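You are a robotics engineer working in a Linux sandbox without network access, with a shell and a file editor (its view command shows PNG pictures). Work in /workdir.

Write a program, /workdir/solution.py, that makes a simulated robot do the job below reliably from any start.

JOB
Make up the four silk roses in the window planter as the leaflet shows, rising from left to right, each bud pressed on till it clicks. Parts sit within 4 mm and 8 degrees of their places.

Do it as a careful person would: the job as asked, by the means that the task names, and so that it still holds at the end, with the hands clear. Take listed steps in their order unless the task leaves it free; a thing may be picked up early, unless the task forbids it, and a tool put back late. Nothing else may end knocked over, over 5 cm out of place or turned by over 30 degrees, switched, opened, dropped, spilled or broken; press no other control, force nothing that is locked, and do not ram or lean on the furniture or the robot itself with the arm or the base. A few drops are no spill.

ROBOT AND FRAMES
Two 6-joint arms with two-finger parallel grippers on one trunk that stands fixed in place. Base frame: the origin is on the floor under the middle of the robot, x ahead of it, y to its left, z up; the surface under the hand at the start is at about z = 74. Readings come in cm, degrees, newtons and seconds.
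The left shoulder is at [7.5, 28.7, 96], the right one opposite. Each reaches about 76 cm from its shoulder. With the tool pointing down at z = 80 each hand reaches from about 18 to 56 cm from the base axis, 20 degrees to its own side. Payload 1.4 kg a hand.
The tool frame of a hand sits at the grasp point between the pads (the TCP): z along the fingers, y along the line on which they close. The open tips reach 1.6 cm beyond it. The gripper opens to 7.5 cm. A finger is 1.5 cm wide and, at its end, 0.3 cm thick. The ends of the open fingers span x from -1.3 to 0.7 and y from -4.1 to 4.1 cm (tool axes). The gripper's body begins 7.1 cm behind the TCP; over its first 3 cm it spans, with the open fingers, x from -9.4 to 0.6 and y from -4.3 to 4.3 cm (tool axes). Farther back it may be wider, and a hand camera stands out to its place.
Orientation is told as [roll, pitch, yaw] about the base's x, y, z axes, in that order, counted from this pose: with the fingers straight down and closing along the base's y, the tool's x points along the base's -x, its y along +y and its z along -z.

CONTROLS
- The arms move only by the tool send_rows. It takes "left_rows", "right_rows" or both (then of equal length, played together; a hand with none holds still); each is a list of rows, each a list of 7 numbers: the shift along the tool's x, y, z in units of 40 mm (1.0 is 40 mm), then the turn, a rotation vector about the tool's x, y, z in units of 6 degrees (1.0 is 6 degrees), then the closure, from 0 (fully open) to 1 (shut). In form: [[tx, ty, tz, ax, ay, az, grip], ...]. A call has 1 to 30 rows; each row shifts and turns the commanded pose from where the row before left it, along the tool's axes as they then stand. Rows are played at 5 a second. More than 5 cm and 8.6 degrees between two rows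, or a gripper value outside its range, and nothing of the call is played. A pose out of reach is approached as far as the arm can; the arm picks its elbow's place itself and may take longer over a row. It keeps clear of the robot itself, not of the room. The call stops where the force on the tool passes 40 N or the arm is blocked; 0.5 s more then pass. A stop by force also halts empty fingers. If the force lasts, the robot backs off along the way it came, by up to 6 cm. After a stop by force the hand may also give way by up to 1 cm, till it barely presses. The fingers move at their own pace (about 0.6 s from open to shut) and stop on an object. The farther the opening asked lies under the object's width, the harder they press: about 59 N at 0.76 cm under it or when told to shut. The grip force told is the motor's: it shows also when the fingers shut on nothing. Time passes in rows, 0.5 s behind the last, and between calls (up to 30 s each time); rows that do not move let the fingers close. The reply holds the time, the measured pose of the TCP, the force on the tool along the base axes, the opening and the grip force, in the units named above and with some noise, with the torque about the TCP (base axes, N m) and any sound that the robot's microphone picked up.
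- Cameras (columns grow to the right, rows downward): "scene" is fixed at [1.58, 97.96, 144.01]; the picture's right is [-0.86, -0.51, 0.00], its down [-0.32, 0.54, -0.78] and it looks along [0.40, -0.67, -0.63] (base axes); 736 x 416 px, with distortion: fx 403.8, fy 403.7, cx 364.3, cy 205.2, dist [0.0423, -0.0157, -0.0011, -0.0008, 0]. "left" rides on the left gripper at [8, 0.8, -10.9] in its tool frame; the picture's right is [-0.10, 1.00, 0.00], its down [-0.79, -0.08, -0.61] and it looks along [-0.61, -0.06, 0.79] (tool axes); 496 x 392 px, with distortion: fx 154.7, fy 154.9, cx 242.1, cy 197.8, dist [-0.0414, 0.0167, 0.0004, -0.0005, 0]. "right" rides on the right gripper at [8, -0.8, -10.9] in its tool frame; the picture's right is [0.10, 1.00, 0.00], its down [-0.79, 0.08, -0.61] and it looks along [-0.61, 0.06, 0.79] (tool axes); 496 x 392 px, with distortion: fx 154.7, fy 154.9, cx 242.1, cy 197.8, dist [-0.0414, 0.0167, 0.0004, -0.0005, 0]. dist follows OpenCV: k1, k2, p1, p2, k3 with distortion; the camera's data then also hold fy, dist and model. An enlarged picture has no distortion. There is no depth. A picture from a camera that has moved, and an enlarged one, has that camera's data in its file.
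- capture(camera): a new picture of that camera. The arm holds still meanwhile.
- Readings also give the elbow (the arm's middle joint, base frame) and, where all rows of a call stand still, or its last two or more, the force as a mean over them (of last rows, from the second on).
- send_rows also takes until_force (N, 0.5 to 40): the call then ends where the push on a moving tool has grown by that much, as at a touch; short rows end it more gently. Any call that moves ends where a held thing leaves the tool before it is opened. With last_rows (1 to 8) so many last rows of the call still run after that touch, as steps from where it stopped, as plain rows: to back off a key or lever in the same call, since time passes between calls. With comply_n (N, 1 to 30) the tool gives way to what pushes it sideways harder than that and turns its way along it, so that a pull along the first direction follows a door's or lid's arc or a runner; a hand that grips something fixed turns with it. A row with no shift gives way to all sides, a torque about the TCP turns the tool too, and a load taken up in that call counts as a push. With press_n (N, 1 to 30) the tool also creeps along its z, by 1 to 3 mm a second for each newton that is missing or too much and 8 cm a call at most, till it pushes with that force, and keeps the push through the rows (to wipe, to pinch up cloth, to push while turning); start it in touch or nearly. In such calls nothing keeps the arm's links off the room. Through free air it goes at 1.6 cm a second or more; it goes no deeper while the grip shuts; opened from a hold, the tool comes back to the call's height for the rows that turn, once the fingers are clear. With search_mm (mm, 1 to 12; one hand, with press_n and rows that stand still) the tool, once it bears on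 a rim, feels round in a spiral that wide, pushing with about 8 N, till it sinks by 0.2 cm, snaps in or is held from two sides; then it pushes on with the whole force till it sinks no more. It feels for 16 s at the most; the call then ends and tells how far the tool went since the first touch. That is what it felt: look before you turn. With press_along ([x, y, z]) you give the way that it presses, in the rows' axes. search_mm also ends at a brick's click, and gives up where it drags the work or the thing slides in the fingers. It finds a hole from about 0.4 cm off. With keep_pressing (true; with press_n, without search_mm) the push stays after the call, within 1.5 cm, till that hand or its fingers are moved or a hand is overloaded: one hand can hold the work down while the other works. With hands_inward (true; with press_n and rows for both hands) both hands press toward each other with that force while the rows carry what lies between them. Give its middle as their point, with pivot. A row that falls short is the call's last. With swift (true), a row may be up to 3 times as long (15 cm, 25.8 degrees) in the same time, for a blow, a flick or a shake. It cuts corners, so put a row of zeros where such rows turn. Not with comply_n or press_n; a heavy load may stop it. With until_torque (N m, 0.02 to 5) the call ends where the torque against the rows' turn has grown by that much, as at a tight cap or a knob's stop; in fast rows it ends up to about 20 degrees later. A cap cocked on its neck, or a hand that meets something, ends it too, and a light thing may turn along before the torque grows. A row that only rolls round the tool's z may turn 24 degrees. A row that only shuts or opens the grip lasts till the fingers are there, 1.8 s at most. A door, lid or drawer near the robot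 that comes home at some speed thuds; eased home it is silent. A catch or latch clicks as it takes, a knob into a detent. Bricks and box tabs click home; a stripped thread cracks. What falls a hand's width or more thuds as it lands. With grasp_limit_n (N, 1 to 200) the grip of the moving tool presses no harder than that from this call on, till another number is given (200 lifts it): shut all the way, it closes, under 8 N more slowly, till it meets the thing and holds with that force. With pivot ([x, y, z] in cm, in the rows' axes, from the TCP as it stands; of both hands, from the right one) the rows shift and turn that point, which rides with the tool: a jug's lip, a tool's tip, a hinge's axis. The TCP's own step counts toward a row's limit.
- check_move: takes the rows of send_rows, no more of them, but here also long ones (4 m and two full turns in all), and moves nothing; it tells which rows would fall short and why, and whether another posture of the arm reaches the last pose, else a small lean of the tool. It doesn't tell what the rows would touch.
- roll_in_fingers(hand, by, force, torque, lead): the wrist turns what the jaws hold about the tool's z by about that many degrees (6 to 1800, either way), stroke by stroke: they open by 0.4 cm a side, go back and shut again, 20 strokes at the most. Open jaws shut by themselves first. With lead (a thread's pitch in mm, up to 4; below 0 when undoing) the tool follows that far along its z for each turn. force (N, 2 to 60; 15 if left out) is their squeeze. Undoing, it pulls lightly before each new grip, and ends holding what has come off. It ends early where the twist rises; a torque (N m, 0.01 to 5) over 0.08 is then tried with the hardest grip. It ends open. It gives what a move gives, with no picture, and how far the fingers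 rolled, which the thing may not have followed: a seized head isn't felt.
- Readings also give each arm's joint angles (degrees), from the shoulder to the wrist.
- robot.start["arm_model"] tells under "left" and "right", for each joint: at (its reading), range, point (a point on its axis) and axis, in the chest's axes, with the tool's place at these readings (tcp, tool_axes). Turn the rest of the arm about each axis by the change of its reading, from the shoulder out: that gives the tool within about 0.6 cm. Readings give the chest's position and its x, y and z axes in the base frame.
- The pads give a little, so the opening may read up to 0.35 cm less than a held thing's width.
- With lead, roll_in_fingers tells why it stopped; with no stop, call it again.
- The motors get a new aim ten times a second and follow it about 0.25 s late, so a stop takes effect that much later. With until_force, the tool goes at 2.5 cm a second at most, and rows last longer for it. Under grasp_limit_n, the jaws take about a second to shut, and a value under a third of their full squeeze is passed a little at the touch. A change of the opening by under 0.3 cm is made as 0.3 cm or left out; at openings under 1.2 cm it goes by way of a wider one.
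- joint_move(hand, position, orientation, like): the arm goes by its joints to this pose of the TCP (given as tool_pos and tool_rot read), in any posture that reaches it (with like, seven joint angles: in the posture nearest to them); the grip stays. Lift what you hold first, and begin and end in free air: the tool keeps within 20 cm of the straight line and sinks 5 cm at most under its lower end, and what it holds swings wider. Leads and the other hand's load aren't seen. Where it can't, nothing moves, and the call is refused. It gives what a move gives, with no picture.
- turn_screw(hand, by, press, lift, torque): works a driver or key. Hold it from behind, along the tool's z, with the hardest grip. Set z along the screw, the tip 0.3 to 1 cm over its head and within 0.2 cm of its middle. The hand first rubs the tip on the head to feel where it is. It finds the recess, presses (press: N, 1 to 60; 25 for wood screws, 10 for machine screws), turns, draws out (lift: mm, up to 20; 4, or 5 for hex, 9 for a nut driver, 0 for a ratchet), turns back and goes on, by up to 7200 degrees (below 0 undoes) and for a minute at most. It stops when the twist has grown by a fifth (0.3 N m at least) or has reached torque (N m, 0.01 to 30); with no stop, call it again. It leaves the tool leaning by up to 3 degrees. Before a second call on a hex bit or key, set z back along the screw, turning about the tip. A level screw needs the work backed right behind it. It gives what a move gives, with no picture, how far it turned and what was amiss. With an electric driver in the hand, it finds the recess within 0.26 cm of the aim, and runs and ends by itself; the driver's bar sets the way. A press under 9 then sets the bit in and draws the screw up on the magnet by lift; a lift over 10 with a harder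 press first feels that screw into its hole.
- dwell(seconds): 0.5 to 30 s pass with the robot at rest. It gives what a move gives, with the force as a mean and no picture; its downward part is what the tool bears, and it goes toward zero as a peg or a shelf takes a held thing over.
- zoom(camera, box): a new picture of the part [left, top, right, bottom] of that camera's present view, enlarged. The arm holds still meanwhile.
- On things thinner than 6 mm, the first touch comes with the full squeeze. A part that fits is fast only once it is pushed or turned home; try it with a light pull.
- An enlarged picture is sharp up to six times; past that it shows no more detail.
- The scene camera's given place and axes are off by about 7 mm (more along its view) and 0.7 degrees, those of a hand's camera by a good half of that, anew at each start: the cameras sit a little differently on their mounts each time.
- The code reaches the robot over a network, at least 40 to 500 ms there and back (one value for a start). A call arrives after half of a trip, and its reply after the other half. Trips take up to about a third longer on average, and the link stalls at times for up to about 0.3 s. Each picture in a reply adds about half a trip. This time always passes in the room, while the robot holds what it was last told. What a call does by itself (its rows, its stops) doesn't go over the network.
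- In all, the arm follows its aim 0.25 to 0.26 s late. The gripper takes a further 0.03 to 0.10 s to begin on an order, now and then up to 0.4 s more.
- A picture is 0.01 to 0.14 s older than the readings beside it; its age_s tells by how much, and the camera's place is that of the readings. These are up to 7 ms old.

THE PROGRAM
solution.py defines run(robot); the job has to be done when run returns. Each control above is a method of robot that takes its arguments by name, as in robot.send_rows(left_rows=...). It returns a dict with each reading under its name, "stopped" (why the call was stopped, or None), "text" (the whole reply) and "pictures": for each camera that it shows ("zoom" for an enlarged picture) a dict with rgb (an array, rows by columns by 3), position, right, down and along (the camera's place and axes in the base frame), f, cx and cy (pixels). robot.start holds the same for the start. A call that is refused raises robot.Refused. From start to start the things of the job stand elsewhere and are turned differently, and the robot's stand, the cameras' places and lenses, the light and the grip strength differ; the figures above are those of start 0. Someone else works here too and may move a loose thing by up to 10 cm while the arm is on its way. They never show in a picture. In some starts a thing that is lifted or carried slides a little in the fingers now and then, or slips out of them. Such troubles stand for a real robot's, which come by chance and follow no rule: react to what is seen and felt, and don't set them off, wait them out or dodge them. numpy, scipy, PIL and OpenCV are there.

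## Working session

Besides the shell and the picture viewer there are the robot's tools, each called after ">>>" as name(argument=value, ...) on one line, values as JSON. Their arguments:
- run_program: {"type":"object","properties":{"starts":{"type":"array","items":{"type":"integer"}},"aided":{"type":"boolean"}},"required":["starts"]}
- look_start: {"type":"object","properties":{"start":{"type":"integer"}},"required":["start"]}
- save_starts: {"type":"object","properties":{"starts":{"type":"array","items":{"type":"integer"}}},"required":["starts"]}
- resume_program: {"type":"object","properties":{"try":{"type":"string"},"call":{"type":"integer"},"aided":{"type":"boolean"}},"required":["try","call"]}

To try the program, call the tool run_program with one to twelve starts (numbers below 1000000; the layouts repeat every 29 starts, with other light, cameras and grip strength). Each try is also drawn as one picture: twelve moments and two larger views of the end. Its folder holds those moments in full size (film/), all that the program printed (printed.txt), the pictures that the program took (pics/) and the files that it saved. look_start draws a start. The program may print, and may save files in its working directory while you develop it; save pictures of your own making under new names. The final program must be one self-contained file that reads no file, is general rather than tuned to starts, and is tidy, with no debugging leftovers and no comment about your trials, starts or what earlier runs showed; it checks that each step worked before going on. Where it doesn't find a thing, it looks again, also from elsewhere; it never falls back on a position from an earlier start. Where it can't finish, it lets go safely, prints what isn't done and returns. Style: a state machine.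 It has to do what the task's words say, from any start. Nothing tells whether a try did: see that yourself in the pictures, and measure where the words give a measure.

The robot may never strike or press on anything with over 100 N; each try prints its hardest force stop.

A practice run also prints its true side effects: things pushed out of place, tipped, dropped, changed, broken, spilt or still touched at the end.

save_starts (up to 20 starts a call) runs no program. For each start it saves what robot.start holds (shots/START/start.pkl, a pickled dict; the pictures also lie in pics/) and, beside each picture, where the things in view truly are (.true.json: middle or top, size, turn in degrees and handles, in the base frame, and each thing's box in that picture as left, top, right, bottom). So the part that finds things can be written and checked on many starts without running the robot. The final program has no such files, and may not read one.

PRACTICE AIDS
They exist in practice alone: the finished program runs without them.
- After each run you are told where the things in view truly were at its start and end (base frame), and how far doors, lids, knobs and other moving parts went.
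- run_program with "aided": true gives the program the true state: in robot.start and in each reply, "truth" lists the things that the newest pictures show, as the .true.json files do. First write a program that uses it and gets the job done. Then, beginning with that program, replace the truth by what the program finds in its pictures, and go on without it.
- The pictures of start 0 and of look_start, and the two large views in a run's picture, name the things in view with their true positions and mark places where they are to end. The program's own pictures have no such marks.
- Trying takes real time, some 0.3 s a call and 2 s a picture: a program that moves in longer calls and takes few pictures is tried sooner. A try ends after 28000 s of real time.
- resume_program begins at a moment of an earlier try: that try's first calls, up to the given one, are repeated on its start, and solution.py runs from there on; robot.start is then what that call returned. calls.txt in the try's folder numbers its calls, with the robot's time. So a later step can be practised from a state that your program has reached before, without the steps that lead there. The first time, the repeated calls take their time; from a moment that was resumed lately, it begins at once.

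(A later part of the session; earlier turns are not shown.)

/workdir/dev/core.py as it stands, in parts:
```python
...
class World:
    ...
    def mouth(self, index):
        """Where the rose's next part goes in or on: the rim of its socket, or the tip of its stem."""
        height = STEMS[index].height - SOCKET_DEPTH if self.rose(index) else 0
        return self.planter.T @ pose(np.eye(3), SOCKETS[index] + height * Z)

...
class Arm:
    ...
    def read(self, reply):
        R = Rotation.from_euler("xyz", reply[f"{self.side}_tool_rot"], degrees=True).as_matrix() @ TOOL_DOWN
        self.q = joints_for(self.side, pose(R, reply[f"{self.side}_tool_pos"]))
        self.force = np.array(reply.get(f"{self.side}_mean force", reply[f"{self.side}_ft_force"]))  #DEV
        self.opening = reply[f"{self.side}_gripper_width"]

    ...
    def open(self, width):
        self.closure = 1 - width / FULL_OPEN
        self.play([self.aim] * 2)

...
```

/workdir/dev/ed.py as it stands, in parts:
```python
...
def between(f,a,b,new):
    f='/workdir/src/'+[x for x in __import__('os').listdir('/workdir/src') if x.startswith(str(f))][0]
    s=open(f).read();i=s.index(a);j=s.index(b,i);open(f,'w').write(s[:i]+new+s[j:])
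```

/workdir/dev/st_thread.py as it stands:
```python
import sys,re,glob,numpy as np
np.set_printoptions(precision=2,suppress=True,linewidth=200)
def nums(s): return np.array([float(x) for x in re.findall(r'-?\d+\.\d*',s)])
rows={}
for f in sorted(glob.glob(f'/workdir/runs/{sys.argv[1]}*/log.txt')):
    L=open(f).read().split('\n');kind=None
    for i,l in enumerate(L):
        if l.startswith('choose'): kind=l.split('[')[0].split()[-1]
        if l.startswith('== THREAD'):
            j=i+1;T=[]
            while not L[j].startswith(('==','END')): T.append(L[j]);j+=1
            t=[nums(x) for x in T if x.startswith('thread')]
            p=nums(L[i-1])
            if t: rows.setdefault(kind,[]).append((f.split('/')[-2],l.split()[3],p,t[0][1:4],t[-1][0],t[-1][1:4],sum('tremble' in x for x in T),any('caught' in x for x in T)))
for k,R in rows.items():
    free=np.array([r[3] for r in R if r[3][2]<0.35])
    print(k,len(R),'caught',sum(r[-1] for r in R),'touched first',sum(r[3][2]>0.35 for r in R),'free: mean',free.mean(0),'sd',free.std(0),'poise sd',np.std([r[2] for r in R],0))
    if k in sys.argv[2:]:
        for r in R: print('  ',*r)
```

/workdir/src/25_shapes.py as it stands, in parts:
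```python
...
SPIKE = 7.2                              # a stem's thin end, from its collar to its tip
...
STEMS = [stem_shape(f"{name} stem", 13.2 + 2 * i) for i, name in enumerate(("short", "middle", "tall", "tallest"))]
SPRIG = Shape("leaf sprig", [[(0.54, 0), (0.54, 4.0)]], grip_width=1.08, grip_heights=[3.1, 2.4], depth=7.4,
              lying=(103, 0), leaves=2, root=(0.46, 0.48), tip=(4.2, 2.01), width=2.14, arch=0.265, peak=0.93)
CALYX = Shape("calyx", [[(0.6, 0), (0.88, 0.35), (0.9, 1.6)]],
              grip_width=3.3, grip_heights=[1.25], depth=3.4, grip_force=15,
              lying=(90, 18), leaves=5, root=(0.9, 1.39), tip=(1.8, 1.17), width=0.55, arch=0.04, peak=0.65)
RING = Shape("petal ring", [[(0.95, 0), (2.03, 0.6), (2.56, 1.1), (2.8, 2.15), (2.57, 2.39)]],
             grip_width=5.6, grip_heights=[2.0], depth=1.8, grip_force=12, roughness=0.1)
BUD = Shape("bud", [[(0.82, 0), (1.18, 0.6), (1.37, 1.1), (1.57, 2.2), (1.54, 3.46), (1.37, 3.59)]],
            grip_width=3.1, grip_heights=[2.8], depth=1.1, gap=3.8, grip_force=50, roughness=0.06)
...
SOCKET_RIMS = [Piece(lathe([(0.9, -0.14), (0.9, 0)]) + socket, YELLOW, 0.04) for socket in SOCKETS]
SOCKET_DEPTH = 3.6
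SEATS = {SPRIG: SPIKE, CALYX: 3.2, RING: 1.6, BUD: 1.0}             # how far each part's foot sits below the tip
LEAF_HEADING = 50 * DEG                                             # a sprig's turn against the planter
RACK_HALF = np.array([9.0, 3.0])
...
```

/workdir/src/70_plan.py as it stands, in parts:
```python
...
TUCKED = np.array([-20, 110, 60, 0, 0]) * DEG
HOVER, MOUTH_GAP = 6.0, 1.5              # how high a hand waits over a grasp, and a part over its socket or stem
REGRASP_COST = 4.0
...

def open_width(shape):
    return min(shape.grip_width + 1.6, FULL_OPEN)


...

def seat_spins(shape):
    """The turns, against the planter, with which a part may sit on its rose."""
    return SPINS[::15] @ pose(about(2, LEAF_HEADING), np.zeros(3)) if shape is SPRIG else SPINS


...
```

```bash
cd /workdir && cat src/80_job.py
```

```text
# ---------------------------------------------------------------------------------------------
# The job, as a state machine
# ---------------------------------------------------------------------------------------------

# Postures (degrees) that show the whole table and move every joint widely.
SURVEY_POSTURES = {
    "left": [(40, 15, 80, 65, 20, 35), (55, 25, 70, 65, 15, 80), (60, 10, 85, 75, 0, 0), (35, 30, 60, 80, 5, -35),
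             (45, 20, 80, 50, -15, -40), (70, -10, 120, 65, 35, -70), (20, -20, 130, 20, -20, -65),
             (-15, 25, 90, 30, 40, -75), (-45, 20, 80, 70, -35, -85), (-30, -5, 95, 80, -20, -40),
             (-55, 15, 90, 75, -40, 85), (0, -20, 120, 55, 25, 80), (-20, 5, 120, 35, 0, -20),
             (30, 0, 125, 45, 10, 55)],
    "right": [(-70, -15, 125, 80, -40, 80), (-25, 10, 85, 70, 0, 0), (-45, -15, 115, 60, -25, -80),
              (-15, 0, 95, 75, -30, -25), (30, -15, 125, 20, -25, -80), (30, 30, 60, 65, -40, -90),
              (40, 35, 65, 75, 35, -70), (60, -20, 125, 75, 25, -60), (55, 5, 95, 70, 40, 85),
              (45, 5, 110, 15, 30, 75), (35, 30, 65, 75, -5, 75), (20, 40, 85, 35, 0, 0), (0, 15, 115, 35, -10, -30)]}
PARKED = {"left": np.r_[60 * DEG, TUCKED], "right": np.r_[-40 * DEG, TUCKED]}
TRAVEL_PACE = 3.0
HOLD_SPREAD = [0.06, 0.1, 0.06, 0.15, 0.15, 0.15]
GRIP_FORCES = {CALYX: 15, RING: 12, BUD: 50}
PATIENCE = 8                             # setbacks over one part, after which the job is given up


class State(Enum):
    SURVEY = auto()
    CHOOSE = auto()
    SEARCH = auto()
    PICK = auto()
    CARRY = auto()
    SET_DOWN = auto()
    AIM = auto()
    THREAD = auto()
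    PRESS = auto()
    RELEASE = auto()
    CHECK = auto()
    RECOVER = auto()
    FINISH = auto()
    DONE = auto()


FITTING = {State.CARRY, State.AIM, State.THREAD, State.PRESS, State.RELEASE, State.CHECK}


class Job:
    """Each state is the method of that name, which returns the next state. A Trouble leads to RECOVER."""

    def __init__(self, robot):
        self.robot, self.arms = robot, [Arm(robot, side) for side in SHOULDER]
        self.arms[0].other, self.arms[1].other = self.arms[::-1]
        self.world = World()
        self.planner = Planner(self.world, self.arms)
        self.state, self.failed = State.SURVEY, None
        self.arm, self.rose = self.arms[0], 0
        self.part = self.grasp = self.target = None
        self.trail = None                # where the part in work was last known to be
        self.poor_views = []             # places from which the other hand has watched in vain
        self.poor_grasps = []            # poses of the hand in which it has failed to take a part
        self.setbacks = np.zeros(4, int)                            # for each rose, since it last got a part

    def run(self):
        while self.state is not State.DONE:
            checkpoint(self)  #DEV
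            try:
                self.state = getattr(self, self.state.name.lower())()
            except (Trouble, self.robot.Refused) as trouble:
                print(f"{self.state.name.lower()}: {trouble}")
                self.setbacks[self.rose] += 1
                self.failed = self.failed if self.state is State.RECOVER else self.state
                self.state = State.RECOVER if self.setbacks[self.rose] < PATIENCE + 5 else State.DONE
        undone = [str(part) for part in self.world.parts if part.rose is None]
        print(f"Not fitted: {', '.join(undone)}." if undone else "All four roses are made up.")

    def open_steps(self):
        """Rose and pattern of each part that is still to be fitted in the leaflet's present step."""
        counts = [len(self.world.rose(rose)) for rose in range(4)]
        return [(rose, part) for rose, part in enumerate(self.world.parts[4 * min(counts):][:4])
                if counts[rose] == min(counts)]

    def lost(self):
        return [part for part in self.world.parts if part.T is None and part is not self.arm.part]

    # Moves and looks

    def travel(self, arm, q):
        if abs(q - arm.q).max() > DEG:
            path = self.planner.route(arm, q) if self.world.mapped else np.linspace(arm.q, q, 20)[1:]
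            if path is None:
                raise Trouble(f"the {arm.side} arm has no free way")
            arm.follow(path, TRAVEL_PACE)

    def park(self, arm):
        self.travel(arm, PARKED[arm.side])

    def approach(self, arm, tool):
        """Travels to a pose of the hand, once the other arm has made way."""
        if self.planner.in_the_way(arm, tool):
            self.park(arm.other)
        self.travel(arm, arm.model.joints(tool))

    def go_to_see(self, arms, point, distance, slope, tried, **options):
        """Brings one of the arms to where it sees the point well, and returns that arm."""
        for _ in range(4):
            choices = [(*self.planner.viewpoint(arm, point, distance, slope, tried, **options), arm) for arm in arms]
            cost, tool, arm = min(choices, key=lambda choice: choice[0])
            if cost < np.inf:
                arm.closure, eye = 0, (tool @ arm.model.camera_in_tool())[:3, 3]
                note('viewpoint', arm.side, cost, eye - point)  #DEV
                if arm.other in arms and self.planner.in_the_way(arm, tool):
                    self.park(arm.other)
                if (path := self.planner.route(arm, arm.model.joints(tool))) is not None:
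                    arm.follow(path, TRAVEL_PACE)
                    return arm
                tried = [*tried, eye, eye]
        raise Trouble("there is no place to look from")

    def watch_rose(self, tool):
        """Lets the other hand watch the rose from the side while the working hand is at this pose."""
        arm = self.arm
        self.go_to_see([arm.other], self.world.mouth(self.rose)[:3, 3] + Z, 20, 28 * DEG, tried=self.poor_views,
                       across=[(tool @ arm.model.camera_in_tool())[:3, 3]], but=[self.part, *self.world.rose(self.rose)],
                       other_tool=np.array([tool, arm.tool]))

    def look_around(self, spot, radius):
        """Views of the table around the spot, from four sides."""
        spot, views = np.r_[spot[:2], TABLE_Z + 3], []
        for _ in range(4):
            arm = self.go_to_see([arm for arm in self.arms if not arm.part], spot, 14 + 0.7 * radius, 50 * DEG,
                                 tried=[view.eye for view in views])
            views.append(arm.look(spot + lathe([(radius, -3), (radius, 3)]), 0))
        return views

    def tour(self):
        """Views of the whole table; after a setback, from other places than before."""
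        views, turn = [], np.eye(6)[0] * 7 * np.sin(2 * self.setbacks[self.rose])
        for arm in self.arms:
            self.park(arm.other)
            arm.closure = 0
            for q in np.radians(SURVEY_POSTURES[arm.side] + turn):
                if not self.world.mapped or self.planner.gaps(arm, arm.model.tool(q), FULL_OPEN).min() > 2:
                    self.travel(arm, q)
                    views += [arm.zoom(box) for box in WIDE_BOXES]
        return views

    def find_lost(self, views):
        """Looks for the lost parts in the views, and again from nearby wherever their colours show."""
        self.world.find_parts(views, self.lost())
        for colour in {part.colour for part in self.lost()}:
            for spot in self.world.unexplained(views, colour)[:2]:
                if any(part.colour == colour for part in self.lost()):
                    note('closer', colour, spot)  #DEV
                    self.world.find_parts(views + self.look_around(spot, 8), self.lost())

    def see_hold(self, views):
        """Measures how the part sits in the fingers, from the hand's own view and any others."""
        arm, part = self.arm, self.part
        views = [self.world.clean(view, transform(arm.held, part.shape.marrow), [part.colour]) for view in views]
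        T = measure(part.shape.pieces(part.colour, arm.hold), arm.tool, views, HOLD_SPREAD)
        if T is None:
            raise Trouble(f"the {part} doesn't show in the hand")
        note('hold', rotvec((inverse(arm.tool) @ T)[:3, :3]) / DEG, 'at', transform(inverse(arm.tool) @ T @ arm.hold, part.shape.grip_heights[0] * Z), arm.opening)  #DEV
        arm.hold = inverse(arm.tool) @ T @ arm.hold

    def see_planter(self, arm):
        return self.world.confirm_planter(arm.look(transform(self.world.planter.T, SOCKETS), 3))

    def let_go(self, lift):
        arm, tool = self.arm, self.arm.tool
        self.part.T, arm.part = arm.held, None
        self.trail = self.part.middle
        arm.relax()
        arm.open(open_width(self.part.shape))
        arm.line(shifted(tool, lift * Z))

    # States

    def survey(self):
        """Calibrates the arms and maps the table."""
        world, models, views = self.world, [arm.model for arm in self.arms], self.tour()
        agreeing, spots = calibrate_arms(models, views)
        note('agreeing', agreeing)  #DEV
        if agreeing < 200:
            raise Trouble("the pictures have too little in common")
        level = levelling(spots)
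        for model in models:
            own = [view for view in views if view.model is model]
            model.move_world(level)
            balance_white(model, own)
            own[0].refresh()
            calibrate_fingers(model, [own[::2], own[1::2]])
        for view in views:
            view.refresh()
        world.find_leaflet(transform(level, spots))
        world.find_rack(views)
        world.find_planter(views)
        if not world.mapped:
            raise Trouble("the leaflet, the rack or the planter doesn't show")
        world.find_trays(views)
        self.find_lost(views)
        world.find_room()
        return State.CHOOSE

    def choose(self):
        """Chooses the next part, the hand that takes it, and the grasp. A troublesome part waits for its fellows."""
        steps = [step for step in self.open_steps() if self.setbacks[step[0]] < PATIENCE]
        if not steps:
            return State.FINISH
        self.rose, pattern = min(steps, key=lambda step: self.setbacks[step[0]] // 4)
        parts = [part for part in self.world.placed()
                 if (part.shape, part.colour, part.rose) == (pattern.shape, pattern.colour, None)]
        parts = ([part for part in parts if self.world.perch(part) == self.rose]
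                 or [part for part in parts if self.world.perch(part) is None])
        if not parts:
            raise Trouble(f"no {pattern} is to be seen")
        cost, self.part, self.arm, self.grasp = self.planner.best_grasp(parts, self.rose, self.poor_grasps)
        note('choose', self.part, self.part.middle, 'tilt', angle_between(self.part.T[:3, 2], Z) / DEG, self.arm.side, cost)  #DEV
        if cost == np.inf:
            self.trail, self.part.T = self.part.middle, None
            raise Trouble(f"no hand can take the {self.part}")
        return State.PICK

    def search(self):
        """Looks for the planter if it has been moved, and for lost parts: where they were, then everywhere."""
        world = self.world
        if not world.planter_sure:
            world.find_planter(self.look_around(world.planter.T[:3, 3], 24))
            if not world.planter_sure:
                raise Trouble("the planter doesn't show")
        if self.arm.part:
            return State.CARRY
        if self.lost() and self.trail is not None:
            self.find_lost(self.look_around(self.trail, 15))
        if self.lost():
            self.find_lost(self.tour())
        return State.CHOOSE

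    def pick(self):
        """Comes down on the part, looking at it on the way, grips it and lifts it."""
        arm, part, shape, views = self.arm, self.part, self.part.shape, []
        lift = HOVER if self.world.perch(part) is None else seat_depth(shape) + MOUTH_GAP
        self.trail, self.poor_views, arm.clicked = part.middle, [], False
        self.poor_grasps.append(part.T @ self.grasp)

        def grasp_in_sight():
            views.append(arm.look(transform(part.T, shape.skin), 1.5))
            if not self.world.confirm(part, views[-2:]):
                raise Trouble(f"the {part} is no longer where it was")
            return part.T @ self.grasp

        arm.closure = 1 - open_width(shape) / FULL_OPEN
        self.approach(arm, shifted(part.T @ self.grasp, HOVER * Z))
        if not self.see_planter(arm):
            raise Trouble("the planter is no longer where it was")
        arm.poise(shifted(grasp_in_sight(), 0.6 * HOVER * Z), 0.2)
        arm.line(grasp_in_sight(), 0.5)
        note('at grasp', (arm.tool - part.T @ self.grasp)[:3, 3])  #DEV
        if arm.nudge(grasp_in_sight()) > 0.6:
            raise Trouble(f"the hand doesn't get down to the {part}")
        arm.grip(GRIP_FORCES.get(shape, 25))
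        note('gripped', arm.opening, (inverse(part.T @ self.grasp) @ arm.tool)[:3, 3])  #DEV
        if not arm.spans(shape):
            part.T = None
            raise Trouble(f"the fingers have missed the {part}")
        arm.part, arm.hold, part.T = part, inverse(arm.tool) @ part.T, None
        arm.line(shifted(arm.tool, lift * Z))
        self.see_hold([arm.look(transform(arm.held, shape.skin), 1.5)])
        self.poor_grasps.pop()
        return State.CARRY

    def carry(self):
        """Brings the part over its rose, where the other hand watches, or else over a free spot."""
        arm, part, setbacks = self.arm, self.part, self.setbacks[self.rose]
        aside = len(self.poor_views) > 2 or setbacks >= PATIENCE
        self.target, final = self.planner.best_place(arm, self.rose, aside)
        note('carry', final, self.target[:3, 3], self.target[:3, 2], arm.model.joints(self.target @ inverse(arm.hold)) / DEG)  #DEV
        if not final:
            self.approach(arm, shifted(self.target, HOVER * Z) @ inverse(arm.hold))
            return State.SET_DOWN
        hover = shifted(self.target, (seat_depth(part.shape) + MOUTH_GAP) * Z) @ inverse(arm.hold)
        rise = next((rise for rise in (6, 4, 2) if arm.model.slack(shifted(hover, rise * Z)) > 4 * DEG), 0.5)
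        self.approach(arm, shifted(hover, rise * Z))
        if not self.see_planter(arm):
            raise Trouble("the planter is no longer where it was")
        self.watch_rose(hover)
        arm.poise(hover, 0.3)
        return State.AIM

    def set_down(self):
        """Sets the part down on the table, by touch, and checks where it stands."""
        arm, part = self.arm, self.part
        arm.poise(shifted(self.target, 2 * Z) @ inverse(arm.hold), 0.3)
        for height in (-0.3, -0.6, -0.9, -1.3, -1.7, -2.2):
            lag = arm.lower(shifted(self.target, height * Z))
            note('down', height, lag, arm.force)  #DEV
            if lag > 0.9 or 0.45 < lag < 0.3 - height:
                break
        self.let_go(HOVER)
        if not self.world.confirm(part, [arm.look(transform(part.T, part.shape.skin), 2.0)]):
            raise Trouble(f"the {part} has not stayed as it was set down")
        self.setbacks[self.rose] += 1
        return State.CHOOSE

    def aim(self):
        """Lines the part up with its socket or stem, both seen in the same two pictures."""
        arm, part, world = self.arm, self.part, self.world
        for _ in range(4):
            points = np.vstack([transform(arm.held, part.shape.skin), world.mouth(self.rose)[:3, 3] - 3 * Z])
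            views = [hand.look(points, 1.5) for hand in (arm, arm.other)]
            self.see_hold(views)
            offset = world.rose_offset(self.rose, part, arm.held, views)
            if offset is None:
                raise Trouble(f"the place for the {part} doesn't show")
            seats, R = shifted(self.planner.seats(part, self.rose), offset), arm.held[:3, :3]
            self.target = seats[(seats[:, :3, 0] @ R[:, 0]).argmax()]
            if part.shape is not SPRIG:
                self.target[:3, :3] = swing(R[:, 2], Z) @ R
            hover = shifted(self.target, (seat_depth(part.shape) + MOUTH_GAP) * Z)
            shift, turn = norm((hover - arm.held)[:3, 3]), norm(rotvec(hover[:3, :3].T @ R))
            note('aim off', (hover - arm.held)[:3, 3], turn / DEG)  #DEV
            arm.poise(hover @ inverse(arm.hold), 0.09)
            if shift < 0.8 and turn < 5 * DEG:
                return State.THREAD
        raise Trouble(f"the {part} can't be lined up")

    def thread(self):
        """Lowers the part onto its seat in steps. Where it lags it is caught, and a tremble may free it."""
        arm, depth = self.arm, seat_depth(self.part.shape)
        for height in [*(h for h in depth - np.array([0.7, 1.3, 2.2, 4.2, 6.2]) if h > 0.2), -0.3]:
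            goal = shifted(self.target, height * Z)
            lag = arm.lower(goal)
            note('thread', height - depth, (arm.held - goal)[:3, 3], arm.force)  #DEV
            if min(lag, height + lag) > 0.45:
                lag = arm.lower(goal, settle=True)
                note(' tremble', (arm.held - goal)[:3, 3], arm.force)  #DEV
            if lag > 1.0:
                break
        if height + lag > 0.45:
            raise Trouble(f"the {self.part} is caught {height + lag:.1f} cm above its seat")
        return State.PRESS if self.part.shape is BUD else State.RELEASE

    def press(self):
        """Presses the bud down, harder and harder, till it clicks."""
        arm = self.arm
        arm.goal = arm.q
        for force in range(6, 31, 3):
            if not arm.clicked:
                arm.bear(-force * Z)
                note('press', force, (arm.held - self.target)[:3, 3], arm.force, arm.opening)  #DEV
        arm.bear(0 * Z)
        if not arm.clicked:
            raise Trouble(f"the {self.part} doesn't click")
        return State.RELEASE

    def release(self):
        self.let_go(seat_depth(self.part.shape) + MOUTH_GAP)
        self.poor_views = []
        return State.CHECK

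    def check(self):
        """Checks that the part sits where it should; if it doesn't, it counts as loose and is taken anew."""
        arm, part, world = self.arm, self.part, self.world
        part.T = seat = pose(self.target[:3, :3], self.planner.seats(part, self.rose)[0, :3, 3])
        if self.poor_views:
            self.watch_rose(arm.tool)
        points = np.vstack([transform(seat, part.shape.skin), seat[:3, 3] - 3 * Z])
        views = [hand.look(points, 1.5) for hand in (arm, arm.other)]
        offset = world.rose_offset(self.rose, part, seat, views)
        T = measure(above(part.pieces(), TABLE_Z + PLANTER_HEIGHT - seat[2, 3]), seat,
                    [world.clean(view, points[:-1], [part.colour], [part, *world.rose(self.rose)]) for view in views],
                    [0.05, 0.05, 0.15, 0.15, 0.15, 0.15])
        note('sits', offset, None if T is None else rotvec(T[:3, :3] @ seat[:3, :3].T) / DEG)  #DEV
        if not (part.shape is BUD and arm.clicked):
            if offset is None or T is None:
                raise Trouble(f"the {part} doesn't show on its seat")
            turn = norm(rotvec(T[:3, :3] @ seat[:3, :3].T) * [1, 1, part.shape is SPRIG])
            if part.shape is BUD or norm(offset) > 0.6 or turn > 7 * DEG:
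                part.T = T
                self.setbacks[self.rose] += 1
                return State.CHOOSE
        part.rose, self.setbacks[self.rose], self.trail = self.rose, 0, None
        return State.CHOOSE

    def recover(self):
        """Takes stock after a setback, lifts the hand clear, and goes on from what is known."""
        arm, part, world = self.arm, self.part, self.world
        given_up = self.setbacks[self.rose] >= PATIENCE
        if self.failed is State.SURVEY:
            return State.DONE if self.setbacks[self.rose] > 2 else State.SURVEY
        on_rose = self.failed in FITTING and norm((arm.held - world.mouth(self.rose))[:2, 3]) < 2.5
        self.poor_views.append(arm.other.model.camera(arm.other.q)[:3, 3])
        if arm.part:
            arm.grip(GRIP_FORCES.get(part.shape, 25))
            if arm.opening < 0.15:
                self.trail, arm.part = arm.held[:3, 3], None
        if arm.part and on_rose and arm.clicked:
            return State.RELEASE
        if part and not arm.part:
            arm.open(max(open_width(part.shape), arm.opening))
        if self.failed is State.PICK:
            arm.rise(self.trail[2] + part.shape.height / 2 + HOVER - arm.tool[2, 3])
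        elif on_rose or self.failed is State.SET_DOWN:
            arm.rise((self.target - arm.held)[2, 3] + max(seat_depth(part.shape) + MOUTH_GAP, 3))
        if on_rose and not arm.part:
            if len(self.poor_views) < 4:
                return State.CHECK
            part.T = None
        planter_there = world.planter_sure and all(self.see_planter(hand) for hand in self.arms)
        if not given_up and (not planter_there or self.lost()):
            return State.SEARCH
        return State.CARRY if arm.part else State.CHOOSE

    def finish(self):
        for arm in (self.arm.other, self.arm):
            self.park(arm)
        return State.DONE


def run(robot):
    Job(robot).run()
```

```bash
cd /workdir && sed -n 75,130p src/20_view.py; cat dev/harness.py | head -120; cat dev/ed.py; cat build.sh
```

```text
        view = copy.copy(self)
        view.hide(pieces, spare)
        return view

    def with_brass(self):
        """A copy in which all shades of brass count as yellow."""
        view = copy.copy(self)
        view.labels = np.where(self.labels == WOOD, YELLOW, self.labels)
        return view

    def thickened(self, colour, pixels):
        """A copy in which the colour reaches so many pixels farther."""
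        view = copy.copy(self)
        near = cv2.distanceTransform((self.labels != colour).astype(np.uint8), cv2.DIST_L2, 3) < pixels + 0.4
        view.labels = np.where(near, colour, self.labels)
        return view

    def project(self, points):
        """Pixels of points; those behind the camera come out far off the picture."""
        local = (points - self.eye) @ self.T[:3, :3]
        return local[..., :2] / np.maximum(local[..., 2:], 0.05) * self.f + self.centre

    def depth(self, points):
        return (points - self.eye) @ self.T[:3, 2]

    def rays(self, pixels):
        flat = (np.asarray(pixels, float) - self.centre) / self.f
        return unit(np.concatenate([flat, np.ones(flat.shape[:-1] + (1,))], -1) @ self.T[:3, :3].T)

    def on_level(self, pixels, z):
        rays = self.rays(pixels)
        return self.eye + rays * (z - self.eye[2]) / np.minimum(rays[..., 2:], -1e-3)

    def contains(self, pixels, margin=0):
        inside = (pixels >= margin) & (pixels <= self.size - 1 - margin)
        return inside[..., 0] & inside[..., 1]

    def lookup(self, image, pixels, outside):
        inside = self.contains(pixels)
        spots = (pixels * inside[..., None] + 0.5).astype(int)
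        return np.where(inside, image[spots[..., 1], spots[..., 0]], outside)

    def label_at(self, points):
        return self.lookup(self.labels, self.project(points), HIDDEN)

    def silhouette(self, pieces):
        mask = np.zeros(self.size[::-1], np.uint8)
        for piece in pieces:
            if (ahead := self.depth(piece) > 1).any():
                front, back = piece[ahead], piece[~ahead, None]
                cuts = front + (back - front) * ((self.depth(front) - 1) / (self.depth(front) - self.depth(back)))[..., None]
                pixels = np.rint(self.project(np.vstack([front, *cuts])) * 8).astype(np.int32)
                cv2.fillConvexPoly(mask, cv2.convexHull(pixels), 1, shift=3)
        return mask




# ---- dev harness ----
import pickle as _pk, traceback as _tb, time as _time, io as _io, base64 as _b64, re as _re, zlib as _zl
np.set_printoptions(precision=2,suppress=True,linewidth=220)
class Rec:
    def __init__(s,robot,n=0): s.robot=robot;s.start=robot.start;s.Refused=robot.Refused;s.n=n;s.f=open('rec.pkl','wb');s.t=robot.start.get('time',0);_pk.dump(('start',{},robot.start),s.f)
    def __getattr__(s,name):
        def call(**kw):
            r=getattr(s.robot,name)(**kw);s.n+=1;s.t=r.get('time',s.t)
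            if r.get('stopped') or 'out of reach' in r['text']: note('STOP',r['text'][:260])
            if name!='zoom' or KEEP_PICS: _pk.dump((name,kw,r),s.f);s.f.flush()
            if name!='zoom' and _snd(r['text']): note('SOUND',_snd(r['text']))
            return r
        return call
def _snd(t): return ' '.join(l for l in t.splitlines() if _re.search('sound|heard|click|thud|crack',l.lower()))[:150]
def sound(arm): return ''
def _fmt(a):
    if isinstance(a,Fit): return f'<{a.agreement:.2f} '+' '.join(f'{f:.1f}/{s:.1f}' for f,s in zip(a.found,a.sought))+f' d{a.doubt:.2f} #{getattr(a,"pic","")}>'
    return f'{a:.2f}' if isinstance(a,float) else str(a)
def note(*a):
    for x in a:
        if isinstance(x,Fit) and not hasattr(x,'pic'):
            _G['k']=x.pic=_G.get('k',0)+1
            pieces,views=x.used
            if views: cv2.imwrite(f'f{x.pic}.jpg',np.hstack([_draw(v,pieces,x.T,f'{x.pic} {a[0]}') for v in views[:4]]),[cv2.IMWRITE_JPEG_QUALITY,92])
    _G['log'].write(' '.join(map(_fmt,a))+'\n');_G['log'].flush()
def print(*a): note('PRINT',*a)
def _draw(v,pieces,T,title,size=300):
    P=transform(T,np.concatenate([p.points for p in pieces]));c=(P.min(0)+P.max(0))/2;r=norm(P-c).max()*1.1+1
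    s=size/2/(r*v.f/max(v.depth(c),1));p=v.project(c);up=unit(v.project(c+0.3*Z+0.02*X)-p);R=np.array([[-up[1],up[0]],[-up[0],-up[1]]])*s
    A=np.c_[R,size/2-R@p];src=v.rgb[...,::-1].copy();h=v.labels==HIDDEN;src[h,0]=np.minimum(src[h,0],225)+30
    im=cv2.warpAffine(src,A,(size,size),flags=cv2.INTER_CUBIC);im=(255*(im/255.)**.7).astype(np.uint8)
    for q in v.project(outline(v,pieces,T)[0])@A[:,:2].T+A[:,2]:
        x,y=np.rint(q).astype(int)
        if 0<=x<size and 0<=y<size: im[y,x]=(255,255,255) if (x+y)%2 else (0,0,255)
    cv2.putText(im,title,(2,12),0,.45,(255,0,0));return im
_fit=fit_outline
def fit_outline(pieces,T,views,*a,**k):
    f=_fit(pieces,T,views,*a,**k);f.used=pieces,views;return f
_G={};KEEP_PICS=True;RESUME=None;STOP=None
_SH=STEMS+[SPRIG,CALYX,RING,BUD]
_CL={c.__name__:c for c in (Job,Arm,ArmModel,World,Planner,Part,Block)}
def _freeze(job):
    objs=[];ids={}
    class P(_pk.Pickler):
        def persistent_id(s,o):
            if isinstance(o,Rec): return ('robot',0)
            if isinstance(o,Shape): return ('shape',_SH.index(o))
            if isinstance(o,State): return ('state',o.name)
            if type(o).__name__ in _CL:
                if id(o) not in ids: ids[id(o)]=len(objs);objs.append(o)
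                return ('obj',ids[id(o)])
    out=[];objs.append(job);ids[id(job)]=0
    for o in objs:
        b=_io.BytesIO();P(b).dump({k:v for k,v in o.__dict__.items() if k!='dbg'});out.append((type(o).__name__,b.getvalue()))
    return _zl.compress(_pk.dumps(out))
def _thaw(data,robot):
    data=_pk.loads(_zl.decompress(data));objs=[object.__new__(_CL[n]) for n,_ in data]
    class U(_pk.Unpickler):
        def persistent_load(s,p): return {'robot':lambda i:robot,'shape':_SH.__getitem__,'state':State.__getitem__,'obj':objs.__getitem__}[p[0]](p[1])
    for o,(_,b) in zip(objs,data): o.__dict__.update(U(_io.BytesIO(b)).load())
    return objs[0]
class _Stop(Exception): pass
def checkpoint(job):
    r=job.robot;done=sum(p.rose is not None for p in job.world.parts)
    note(f'== {job.state.name} call {r.n} t {r.t:.0f} cpu {_time.process_time():.0f} done {done}')
    _pk.dump((r.n,job.state.name,_freeze(job)),_G['st']);_G['st'].flush()
    if STOP and STOP(job,done): raise _Stop
def run(robot):
    _G['log']=open('log.txt','w');_G['st']=open('states.pkl','wb');job=None
    try:
        if RESUME: job=_thaw(_b64.b64decode(RESUME[1]),Rec(robot,RESUME[0]));patch(job)
        else: job=Job(Rec(robot))
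        job.run()
    except _Stop: note('stopped by harness')
    except Exception: note('CRASH',_tb.format_exc())
    note('END done',sum(p.rose is not None for p in job.world.parts),'t',job.robot.t,'cpu',_time.process_time())
def patch(job): pass
def sub(f,a,b,n=1):
    f='/workdir/src/'+[x for x in __import__('os').listdir('/workdir/src') if x.startswith(str(f))][0]
    s=open(f).read();assert s.count(a)>=1,(f,a);assert n==0 or s.count(a)==1,('many',a);open(f,'w').write(s.replace(a,b))
def between(f,a,b,new):
    f='/workdir/src/'+[x for x in __import__('os').listdir('/workdir/src') if x.startswith(str(f))][0]
    s=open(f).read();i=s.index(a);j=s.index(b,i);open(f,'w').write(s[:i]+new+s[j:])
#!/bin/bash
# build.sh            -> dev/core.py (library for offline tests), solution.py (with logging harness + extra files)
# build.sh final      -> clean solution.py
cd /workdir; (cat src/*.py; echo 'def note(*a): pass'; echo 'def checkpoint(*a): pass') > dev/core.py
if [ "$1" = final ]; then cat src/*.py | grep -v '#DEV' > solution.py; else cat src/*.py dev/harness.py "$@" > solution.py; fi
```

```bash
cd /workdir && cat dev/dl.py; cat dev/t_plan2.py; cat dev/t_why.py; ls runs | tr '\n' ' '; ls dev
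```

```text
from core import *
import pickle,sys,time,json,glob
sys.path.insert(0,'..');from mont import mont
np.set_printoptions(precision=2,suppress=True,linewidth=220)
def records(run):
    out=[]
    with open(f'/workdir/runs/{run}/rec.pkl','rb') as f:
        while True:
            try: out.append(pickle.load(f))
            except Exception: return out
def rq(r,h): return joints_for(h,pose(Rotation.from_euler('xyz',r[h+'_tool_rot'],degrees=True).as_matrix()@TOOL_DOWN,r[h+'_tool_pos']))
def load(run,cal=True,models=None):
    if models is None:
        models={h:ArmModel(h) for h in SHOULDER}
        if cal:
            for h,(e,w,*f) in pickle.load(open(f'/workdir/dev/cal/{"L" if cal==2 else ""}{run}.pkl','rb')).items():
                models[h].set_errors(e);models[h].white=w
                if f: models[h].fingers=f[0]
    V=[]
    for n,(name,kw,r) in enumerate(records(run)):
        if 'left_tool_pos' in r: last=r
        if name=='zoom':
            h=kw['camera'];o='left' if h=='right' else 'right'
            v=View(models[h],r['pictures']['zoom'],last[h+'_gripper_width'],(models[o],rq(last,o),last[o+'_gripper_width']));v.n=n;v.box=kw['box'];V.append(v)
    return models,V
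def truth(s):
    seen={}
    for f in sorted(glob.glob(f'/workdir/shots/{s%29}/pics/*.true.json')):
        for t in json.load(open(f))['things']: seen[(t['name'],tuple(t['centre']))]=t
    return [seen[k] for k in sorted(seen)]
def tri(obs):
    A=np.zeros((3,3));b=np.zeros(3)
    for v,p in obs:
        d=v.rays(p);M=np.eye(3)-np.outer(d,d);A+=M;b+=M@v.eye
    x=np.linalg.solve(A,b);return x,np.array([norm(np.cross(x-v.eye,v.rays(p))) for v,p in obs])
def plane_view(v,o,ex,ey,w,h,s=60,grid=True):
    """warp picture onto plane o+a*ex+b*ey, a in w, b in h (b up)"""
    a,b=np.meshgrid(np.arange(w[0],w[1],1/s),np.arange(h[1],h[0],-1/s))
    px=v.project(o+a[...,None]*ex+b[...,None]*ey).astype(np.float32)
    im=cv2.remap(v.rgb[...,::-1].copy(),px[...,0],px[...,1],cv2.INTER_CUBIC);im=(255*(im/255.)**.7).astype(np.uint8)
    if grid:
        for x in np.arange(np.ceil(w[0]),w[1]):
            im[::3,int(round((x-w[0])*s))]=(255,255,0);cv2.putText(im,f'{x:.0f}',(int((x-w[0])*s)+2,10),0,.35,(0,0,255))
        for y in np.arange(np.floor(h[1]),h[0],-1):
            im[int(round((h[1]-y)*s)),::3]=(255,255,0);cv2.putText(im,f'{y:.0f}',(0,int((h[1]-y)*s)-2),0,.35,(0,0,255))
    return im
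def draw(v,pieces,T,c=None,r=None,size=200,col=(0,0,255)):
    P=transform(T,np.concatenate([p.points for p in pieces]))
    c=(P.min(0)+P.max(0))/2 if c is None else c
    r=r or norm(P-c).max()*1.2
    s=size/2/(r*v.f/max(v.depth(c),1));p=v.project(c);up=unit(v.project(c+0.3*Z+0.02*X)-p);R=np.array([[-up[1],up[0]],[-up[0],-up[1]]])*s
    A=np.c_[R,size/2-R@p]
    src=v.rgb[...,::-1].copy();src[v.labels==HIDDEN,0]=np.minimum(src[v.labels==HIDDEN,0],215)+40
    im=cv2.warpAffine(src,A,(size,size),flags=cv2.INTER_CUBIC);im=(255*(im/255.)**.75).astype(np.uint8)
    pts=outline(v,pieces,T)[0]
    for q in v.project(pts)@A[:,:2].T+A[:,2]:
        x,y=np.rint(q).astype(int)
        if 0<=x<size and 0<=y<size: im[y,x]=col if pieces[0].colour not in(RED,PINK) else (255,255,0)
    return im
def text(im,t,y=10): cv2.putText(im,t,(2,y),0,.38,(255,0,0));return im
def true_pose(t,shape):
    return pose(about(2,t['yaw']*DEG),np.array(t['centre'])-shape.middle)
def aims(run):
    """per send_rows call: (n, side, aim joint rows, q after, reply, kw)"""
    R=records(run);r=R[0][2];T={h:forward(h,rq(r,h)) for h in SHOULDER};out=[]
    for n,(name,kw,r) in enumerate(R):
        if name!='send_rows': continue
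        for h in SHOULDER:
            A=[]
            for row in kw.get(h+'_rows',[]):
                row=np.array(row);T[h]=T[h]@pose(rot(row[3:6]*6*DEG),row[:3]*4);A.append(joints_for(h,T[h]))
            if A: out.append((n,h,np.array(A),rq(r,h),r,kw))
    return out
def job_at(run,n,state=None):
    """the Job as it was at the last checkpoint at or before call n"""
    import core
    g=dict(core.__dict__);src=open('/workdir/dev/harness.py').read();exec(src,g)
    f=open(f'/workdir/runs/{run}/states.pkl','rb');hit=None
    while True:
        try: r=pickle.load(f)
        except EOFError: break
        if r[0]<=n and state in (None,r[1]): hit=r
    return g['_thaw'](hit[2],None)
def views_of(run,job):
    n0=pickle.load(open(f'/workdir/runs/{run}/states.pkl','rb'))[0]
    return {v.n+n0:v for v in load(run,models={a.side:a.model for a in job.arms})[1]}
_RC={}
def view_at(run,n,job):
    if run not in _RC: _RC.clear();_RC[run]=records(run)
    R=_RC[run];n-=pickle.load(open(f'/workdir/runs/{run}/states.pkl','rb'))[0]
    models={a.side:a.model for a in job.arms};name,kw,r=R[n];last=next(x[2] for x in R[n::-1] if 'left_tool_pos' in x[2])
    h=kw['camera'];o='left' if h=='right' else 'right'
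    return View(models[h],r['pictures']['zoom'],last[h+'_gripper_width'],(models[o],rq(last,o),last[o+'_gripper_width']))
def threads(run,kinds):
    L=open(f'/workdir/runs/{run}/log.txt').read().split('\n');out=[]
    for i,l in enumerate(L):
        if l.startswith('choose'): kind=l.split('[')[0].split()[-1]
        if l.startswith('== THREAD') and kind in kinds:
            j=i+1;T=[]
            while not L[j].startswith(('==','END')): T.append(L[j]);j+=1
            out.append((int(l.split()[3]),any('caught' in x for x in T)))
    return out
def recs(run):
    if run not in _RC: _RC.clear();_RC[run]=records(run)
    return _RC[run]
def last_views(run,n,job,k=2):
    R=recs(run);n0=pickle.load(open(f'/workdir/runs/{run}/states.pkl','rb'))[0]
    return [view_at(run,i,job) for i in [i for i in range(max(n-12,n0+1),n+1) if R[i-n0][0]=='zoom'][-k:]]
from t_plan import *
import t_plan
_w=t_plan.world
def world(s):
    if s<12: return _w(s)
    run=[r for r in sorted(os.listdir('../runs')) if r.endswith(f'_start{s}') and r>'013'][0]
    f=open(f'../runs/{run}/states.pkl','rb');pickle.load(f);j=job_at(run,pickle.load(f)[0],'CHOOSE');return j.world,j.arms
if __name__=='__main__': exec(open('t_plan.py').read().split("if __name__=='__main__':")[1].replace('\n  ','\n'))
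from t_plan2 import *
ims=[]
for s in map(int,sys.argv[1:]):
    W,arms=world(s);P=Planner(W,arms)
    run=f'009_start{s}' if s<12 else [r for r in sorted(os.listdir('../runs')) if r.endswith(f'_start{s}') and r>'013'][0]
    V=None
    for i,p in enumerate(W.parts):
        if P.grasp_costs(p,p.T,[q for q in W.parts if q.shape is p.shape and q is not p]).min()>9.5 and p.shape is not SPRIG:
            G,own=grasps_of(p.shape);print(s,p,p.middle,p.T[:3,2]);res=[]
            for a in arms:
                T=p.T@G;sl=np.minimum(a.model.slack(T),a.model.slack(shifted(T,6*Z)));ok=(own<np.inf)&(sl>0)&(T[...,2,2]<.1)
                if not ok.any(): continue
                g=np.array([P.gaps(a,shifted(T[ok],h*Z),open_width(p.shape)) for h in(0,2.4,6)]);idx=np.argwhere(ok)
                for k in np.argsort(-g.min((0,2)))[:2]:
                    sp,kind=idx[k];t=T[sp,kind];b=g[:,k].min(0).argmin();print('   ',a.side,'pt',kind//36,'lean %.0f side %.0f slack %.0f'%(np.arctan2(-t[2,0],-t[2,2])/DEG,np.arcsin(t[2,1])/DEG,sl[sp,kind]/DEG),'gaps',g[:,k].min(1),'bead',b,body_beads(a.model,t,open_width(p.shape))[0][b])
            V=V or load(run,models={a.side:a.model for a in arms})[1][:54]
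            ims+=[text(draw(v,p.pieces(),p.T,r=10,size=250),f'{s} {p}') for v in best_views(V,p.middle,2)]
        p.T=P.seats(p,i%4)[0];p.rose=i%4
ims+=[ims[0]*0]*(-len(ims)%6)
cv2.imwrite('../pics/m.png',np.vstack([np.hstack(ims[i:i+6]) for i in range(0,len(ims),6)]))
print(len(hand_beads(1)))
003_start0 004_start0 005_start0 005_start5 005_start8 006_start0 006_start11 006_start7 007_start0 007_start29 008_start0 009_start0 009_start1 009_start10 009_start11 009_start2 009_start3 009_start4 009_start5 009_start6 009_start7 009_start8 009_start9 010_start4 011_start4 011_start5 012_start10 012_start4 012_start8 013_start12 013_start13 013_start14 013_start15 013_start16 013_start17 013_start18 013_start19 013_start20 013_start21 013_start22 013_start23 014_start0 014_start1 014_start3 014_start4 014_start6 014_start8 015_start0 015_start3 015_start8 cal
cal_006_start0.pkl
cal_006_start11.pkl
cal_006_start7.pkl
cal_try.py
calls.py
col.py
core.py
data.pkl
dl.py
ed.py
exp1.py
exp2.py
exp3.py
exp4.py
exp5.py
exp_check.py
fake.py
fitk.py
harness.py
kin.py
log.pkl
m1.py
m2.py
pick_survey.py
rec.pkl
rec.py
sfm.py
sfm_005_start0.pkl
sfm_005_start5.pkl
sfm_005_start8.pkl
sfmpts_005_start0.pkl
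sfmpts_005_start5.pkl
sfmpts_005_start8.pkl
shapefit.py
st_thread.py
t0.py
t1.py
t2.py
t_body.py
t_body2.py
t_body3.py
t_buds.py
t_cal.py
t_col.py
t_cov.py
t_cov2.py
t_db.py
t_db2.py
t_ext.py
t_fin.py
t_k.py
t_lev.py
t_lm.py
t_map.py
t_pl.py
t_plan.py
t_plan2.py
t_prob.py
t_tip.py
t_why.py
t_yaw.py
```

View /workdir/start0/pics/000_scene.png

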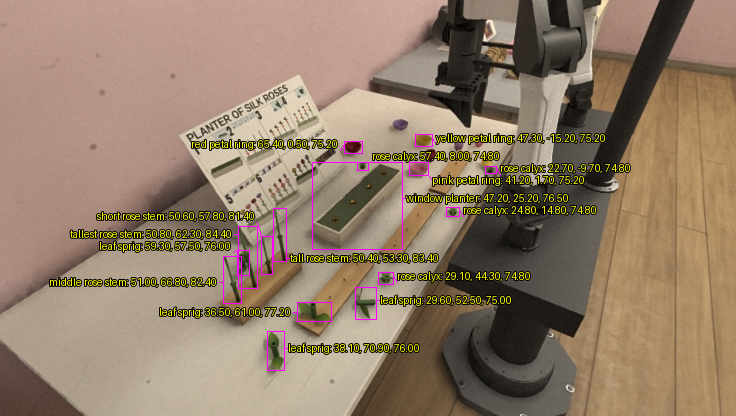

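```bash
cd /workdir && cat dev/t_plan.py; cat dev/t_body3.py | head -60; cat > /tmp/e1.py <<'EOF'
import sys,re;sys.path.insert(0,'dev');from ed import *
sub(25,'''SOCKET_DEPTH = 3.6
SEATS = {SPRIG: SPIKE, CALYX: 3.2, RING: 1.6, BUD: 1.0}             # how far each part's foot sits below the tip
''','')
sub(50,"STEMS[index].height - SOCKET_DEPTH","STEMS[index].height - STEMS[index].depth")
between(70,"def open_width(shape):","def seat_spins","")
sub(70,"HOVER, MOUTH_GAP = 6.0, 1.5              # how high a hand waits over a grasp, and a part over its socket or stem","HOVER = 6.0                              # how high a hand waits over a grasp")
sub(80,"GRIP_FORCES = {CALYX: 15, RING: 12, BUD: 50}\n","")
sub(80,"PATIENCE = 8 ","PATIENCE = 14")
for f in ('src/70_plan.py','src/80_job.py'):
    s=open(f).read()
    s=re.sub(r'\(seat_depth\(([\w.]+)\) \+ MOUTH_GAP\) \*',r'\1.hover *',s)
    s=re.sub(r'seat_depth\(([\w.]+)\) \+ MOUTH_GAP',r'\1.hover',s)
    s=re.sub(r'seat_depth\(([\w.]+)\)',r'\1.depth',s)
    s=re.sub(r'open_width\(([\w.]+)\)',r'\1.open_width',s)
    s=re.sub(r'GRIP_FORCES.get\(([\w.]+), 25\)',r'\1.grip_force',s)
    open(f,'w').write(s)
EOF
python /tmp/e1.py; grep -n "hover\|\.depth\b\|open_width\|grip_force" src/[78]*.py | cut -c1-170; sed -i -E 's/open_width\(([a-z.]+)\)/\1.open_width/g; s/seat_depth\(([a-z.]+)\)/\1.depth/g' dev/t_*.py dev/st_thread.py
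```

```text
from dl import *
import os
class A: pass
def world(s):
    f=f'/tmp/world{s}.pkl'
    if not os.path.exists(f):
        run=f'009_start{s}';models,V=load(run,2);P=np.load(f'cal/L{run}.npy')
        W=World();W.find_leaflet(P);W.find_rack(V);W.find_trays(V);W.find_planter(V);W.find_parts(V,W.parts)
        pickle.dump((models,[p.T for p in W.parts],W.planter,W.rack,W.leaflet,W.trays),open(f,'wb'))
    W=World();models,Ts,W.planter,W.rack,W.leaflet,W.trays=pickle.load(open(f,'rb'))
    for p,T in zip(W.parts,Ts): p.T=T
    W.find_room();arms=[]
    for h,az in (('left',60),('right',-40)):
        a=A();a.side=h;a.model=models[h];a.q=np.r_[az*DEG,TUCKED];a.tool=a.model.tool(a.q);a.opening=7.5;a.part=None;arms.append(a)
    arms[0].other,arms[1].other=arms[::-1]
    return W,arms
if __name__=='__main__':
  for s in map(int,sys.argv[1:]):
    W,arms=world(s);P=Planner(W,arms);t=time.process_time();out=[]
    for i,p in enumerate(W.parts):
        k=i%4;here=P.grasp_costs(p,p.T);d=P.direct_costs(p,k);c=here+d;tag=''
        if c.min()>6:
            for ly in (False,True):
                poses,on,by=P.rests(p,d,ly)
                if (here+by).min()<c.min(): c=here+by;tag='**' if ly else '*'
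                if c.min()<99: break
        a=np.unravel_index(c.argmin(),c.shape)
        out.append(f'{"LR"[a[0]]}{c.min():.0f}{tag}'+(f'(h{here.min():.0f} d{d.min():.0f})' if c.min()>12 else '')+(' |' if k==3 else ''))
        p.T=P.seats(p,k)[0];p.rose=k
    print(s,f'{time.process_time()-t:.0f}s',*out)
from t_body import *
from scipy.optimize import minimize
plate=Block(np.eye(4),[-20,-42.4,79.5],[15.46,42.4,84.76])
g=plate.distance(C)-rad-0.98;others=np.delete(g,[55,56,57,58,*range(59,66)],1).min(1)
m=(others>0.6)&(g[:,58]<2.5)&(Q[:,2]<138*DEG)
cam=np.array([T@CAMERA_MOUNT[h] for T,h in zip(TT[m],sd[m])]);L=lab[m];print(m.sum(),L.sum())
u=lattice([0,0,0],[1,1,1],.25)
def gap(p): return plate.distance(transform(cam,p[:3]+u*(p[3:]-p[:3]))).min(1)-0.98
p0=np.array([-1,-1,-1.5,1,1,.2])
r=minimize(lambda p:np.log1p(np.logaddexp(0,gap(p)*(2*L-1)/0.15)).sum()+0.2*((p-p0)**2).sum(),p0,method='Powell');print(r.x,r.fun)
G=gap(r.x);print(np.sort(G[L==0])[:10],np.sort(G[L==1])[-10:])
def gap(p): return plate.distance(transform(TT[m],p[:3]))-p[3]-0.98
r=minimize(lambda p:np.log1p(np.logaddexp(0,gap(p)*(2*L-1)/0.15)).sum(),[8.6,0,-11.8,1.5],method='Powell');print(r.x,r.fun)
G=gap(r.x);print(np.sort(G[L==0])[:10],np.sort(G[L==1])[-10:])
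src/70_plan.py:158:        costs = self.hand_costs(arm, tools, part.shape.open_width, part.shape.hover,
src/70_plan.py:163:        return self.world.mouth(rose) @ shifted(seat_spins(part.shape), -part.shape.depth * Z)
src/70_plan.py:170:            cost[own < np.inf] += self.hand_costs(arm, T @ grasps[own < np.inf], part.shape.open_width, HOVER, but)
src/70_plan.py:228:            costs = np.minimum(onward, 1e3) + self.hand_costs(arm, poses @ grasp, part.shape.open_width, HOVER)
src/80_job.py:169:        arm.open(self.part.shape.open_width)
src/80_job.py:237:        lift = HOVER if self.world.perch(part) is None else shape.hover
src/80_job.py:247:        arm.closure = 1 - shape.open_width / FULL_OPEN
src/80_job.py:256:        arm.grip(shape.grip_force)
src/80_job.py:276:        hover = shifted(self.target, part.shape.hover * Z) @ inverse(arm.hold)
src/80_job.py:277:        rise = next((rise for rise in (6, 4, 2) if arm.model.slack(shifted(hover, rise * Z)) > 4 * DEG), 0.5)
src/80_job.py:278:        self.approach(arm, shifted(hover, rise * Z))
src/80_job.py:281:        self.watch_rose(hover)
src/80_job.py:282:        arm.poise(hover, 0.3)
src/80_job.py:314:            hover = shifted(self.target, part.shape.hover * Z)
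src/80_job.py:315:            shift, turn = norm((hover - arm.held)[:3, 3]), norm(rotvec(hover[:3, :3].T @ R))
src/80_job.py:316:            note('aim off', (hover - arm.held)[:3, 3], turn / DEG)  #DEV
src/80_job.py:317:            arm.poise(hover @ inverse(arm.hold), 0.09)
src/80_job.py:324:        arm, depth = self.arm, self.part.shape.depth
src/80_job.py:352:        self.let_go(self.part.shape.hover)
src/80_job.py:389:            arm.grip(part.shape.grip_force)
src/80_job.py:395:            arm.open(max(part.shape.open_width, arm.opening))
src/80_job.py:399:            arm.rise((self.target - arm.held)[2, 3] + max(part.shape.hover, 3))
```

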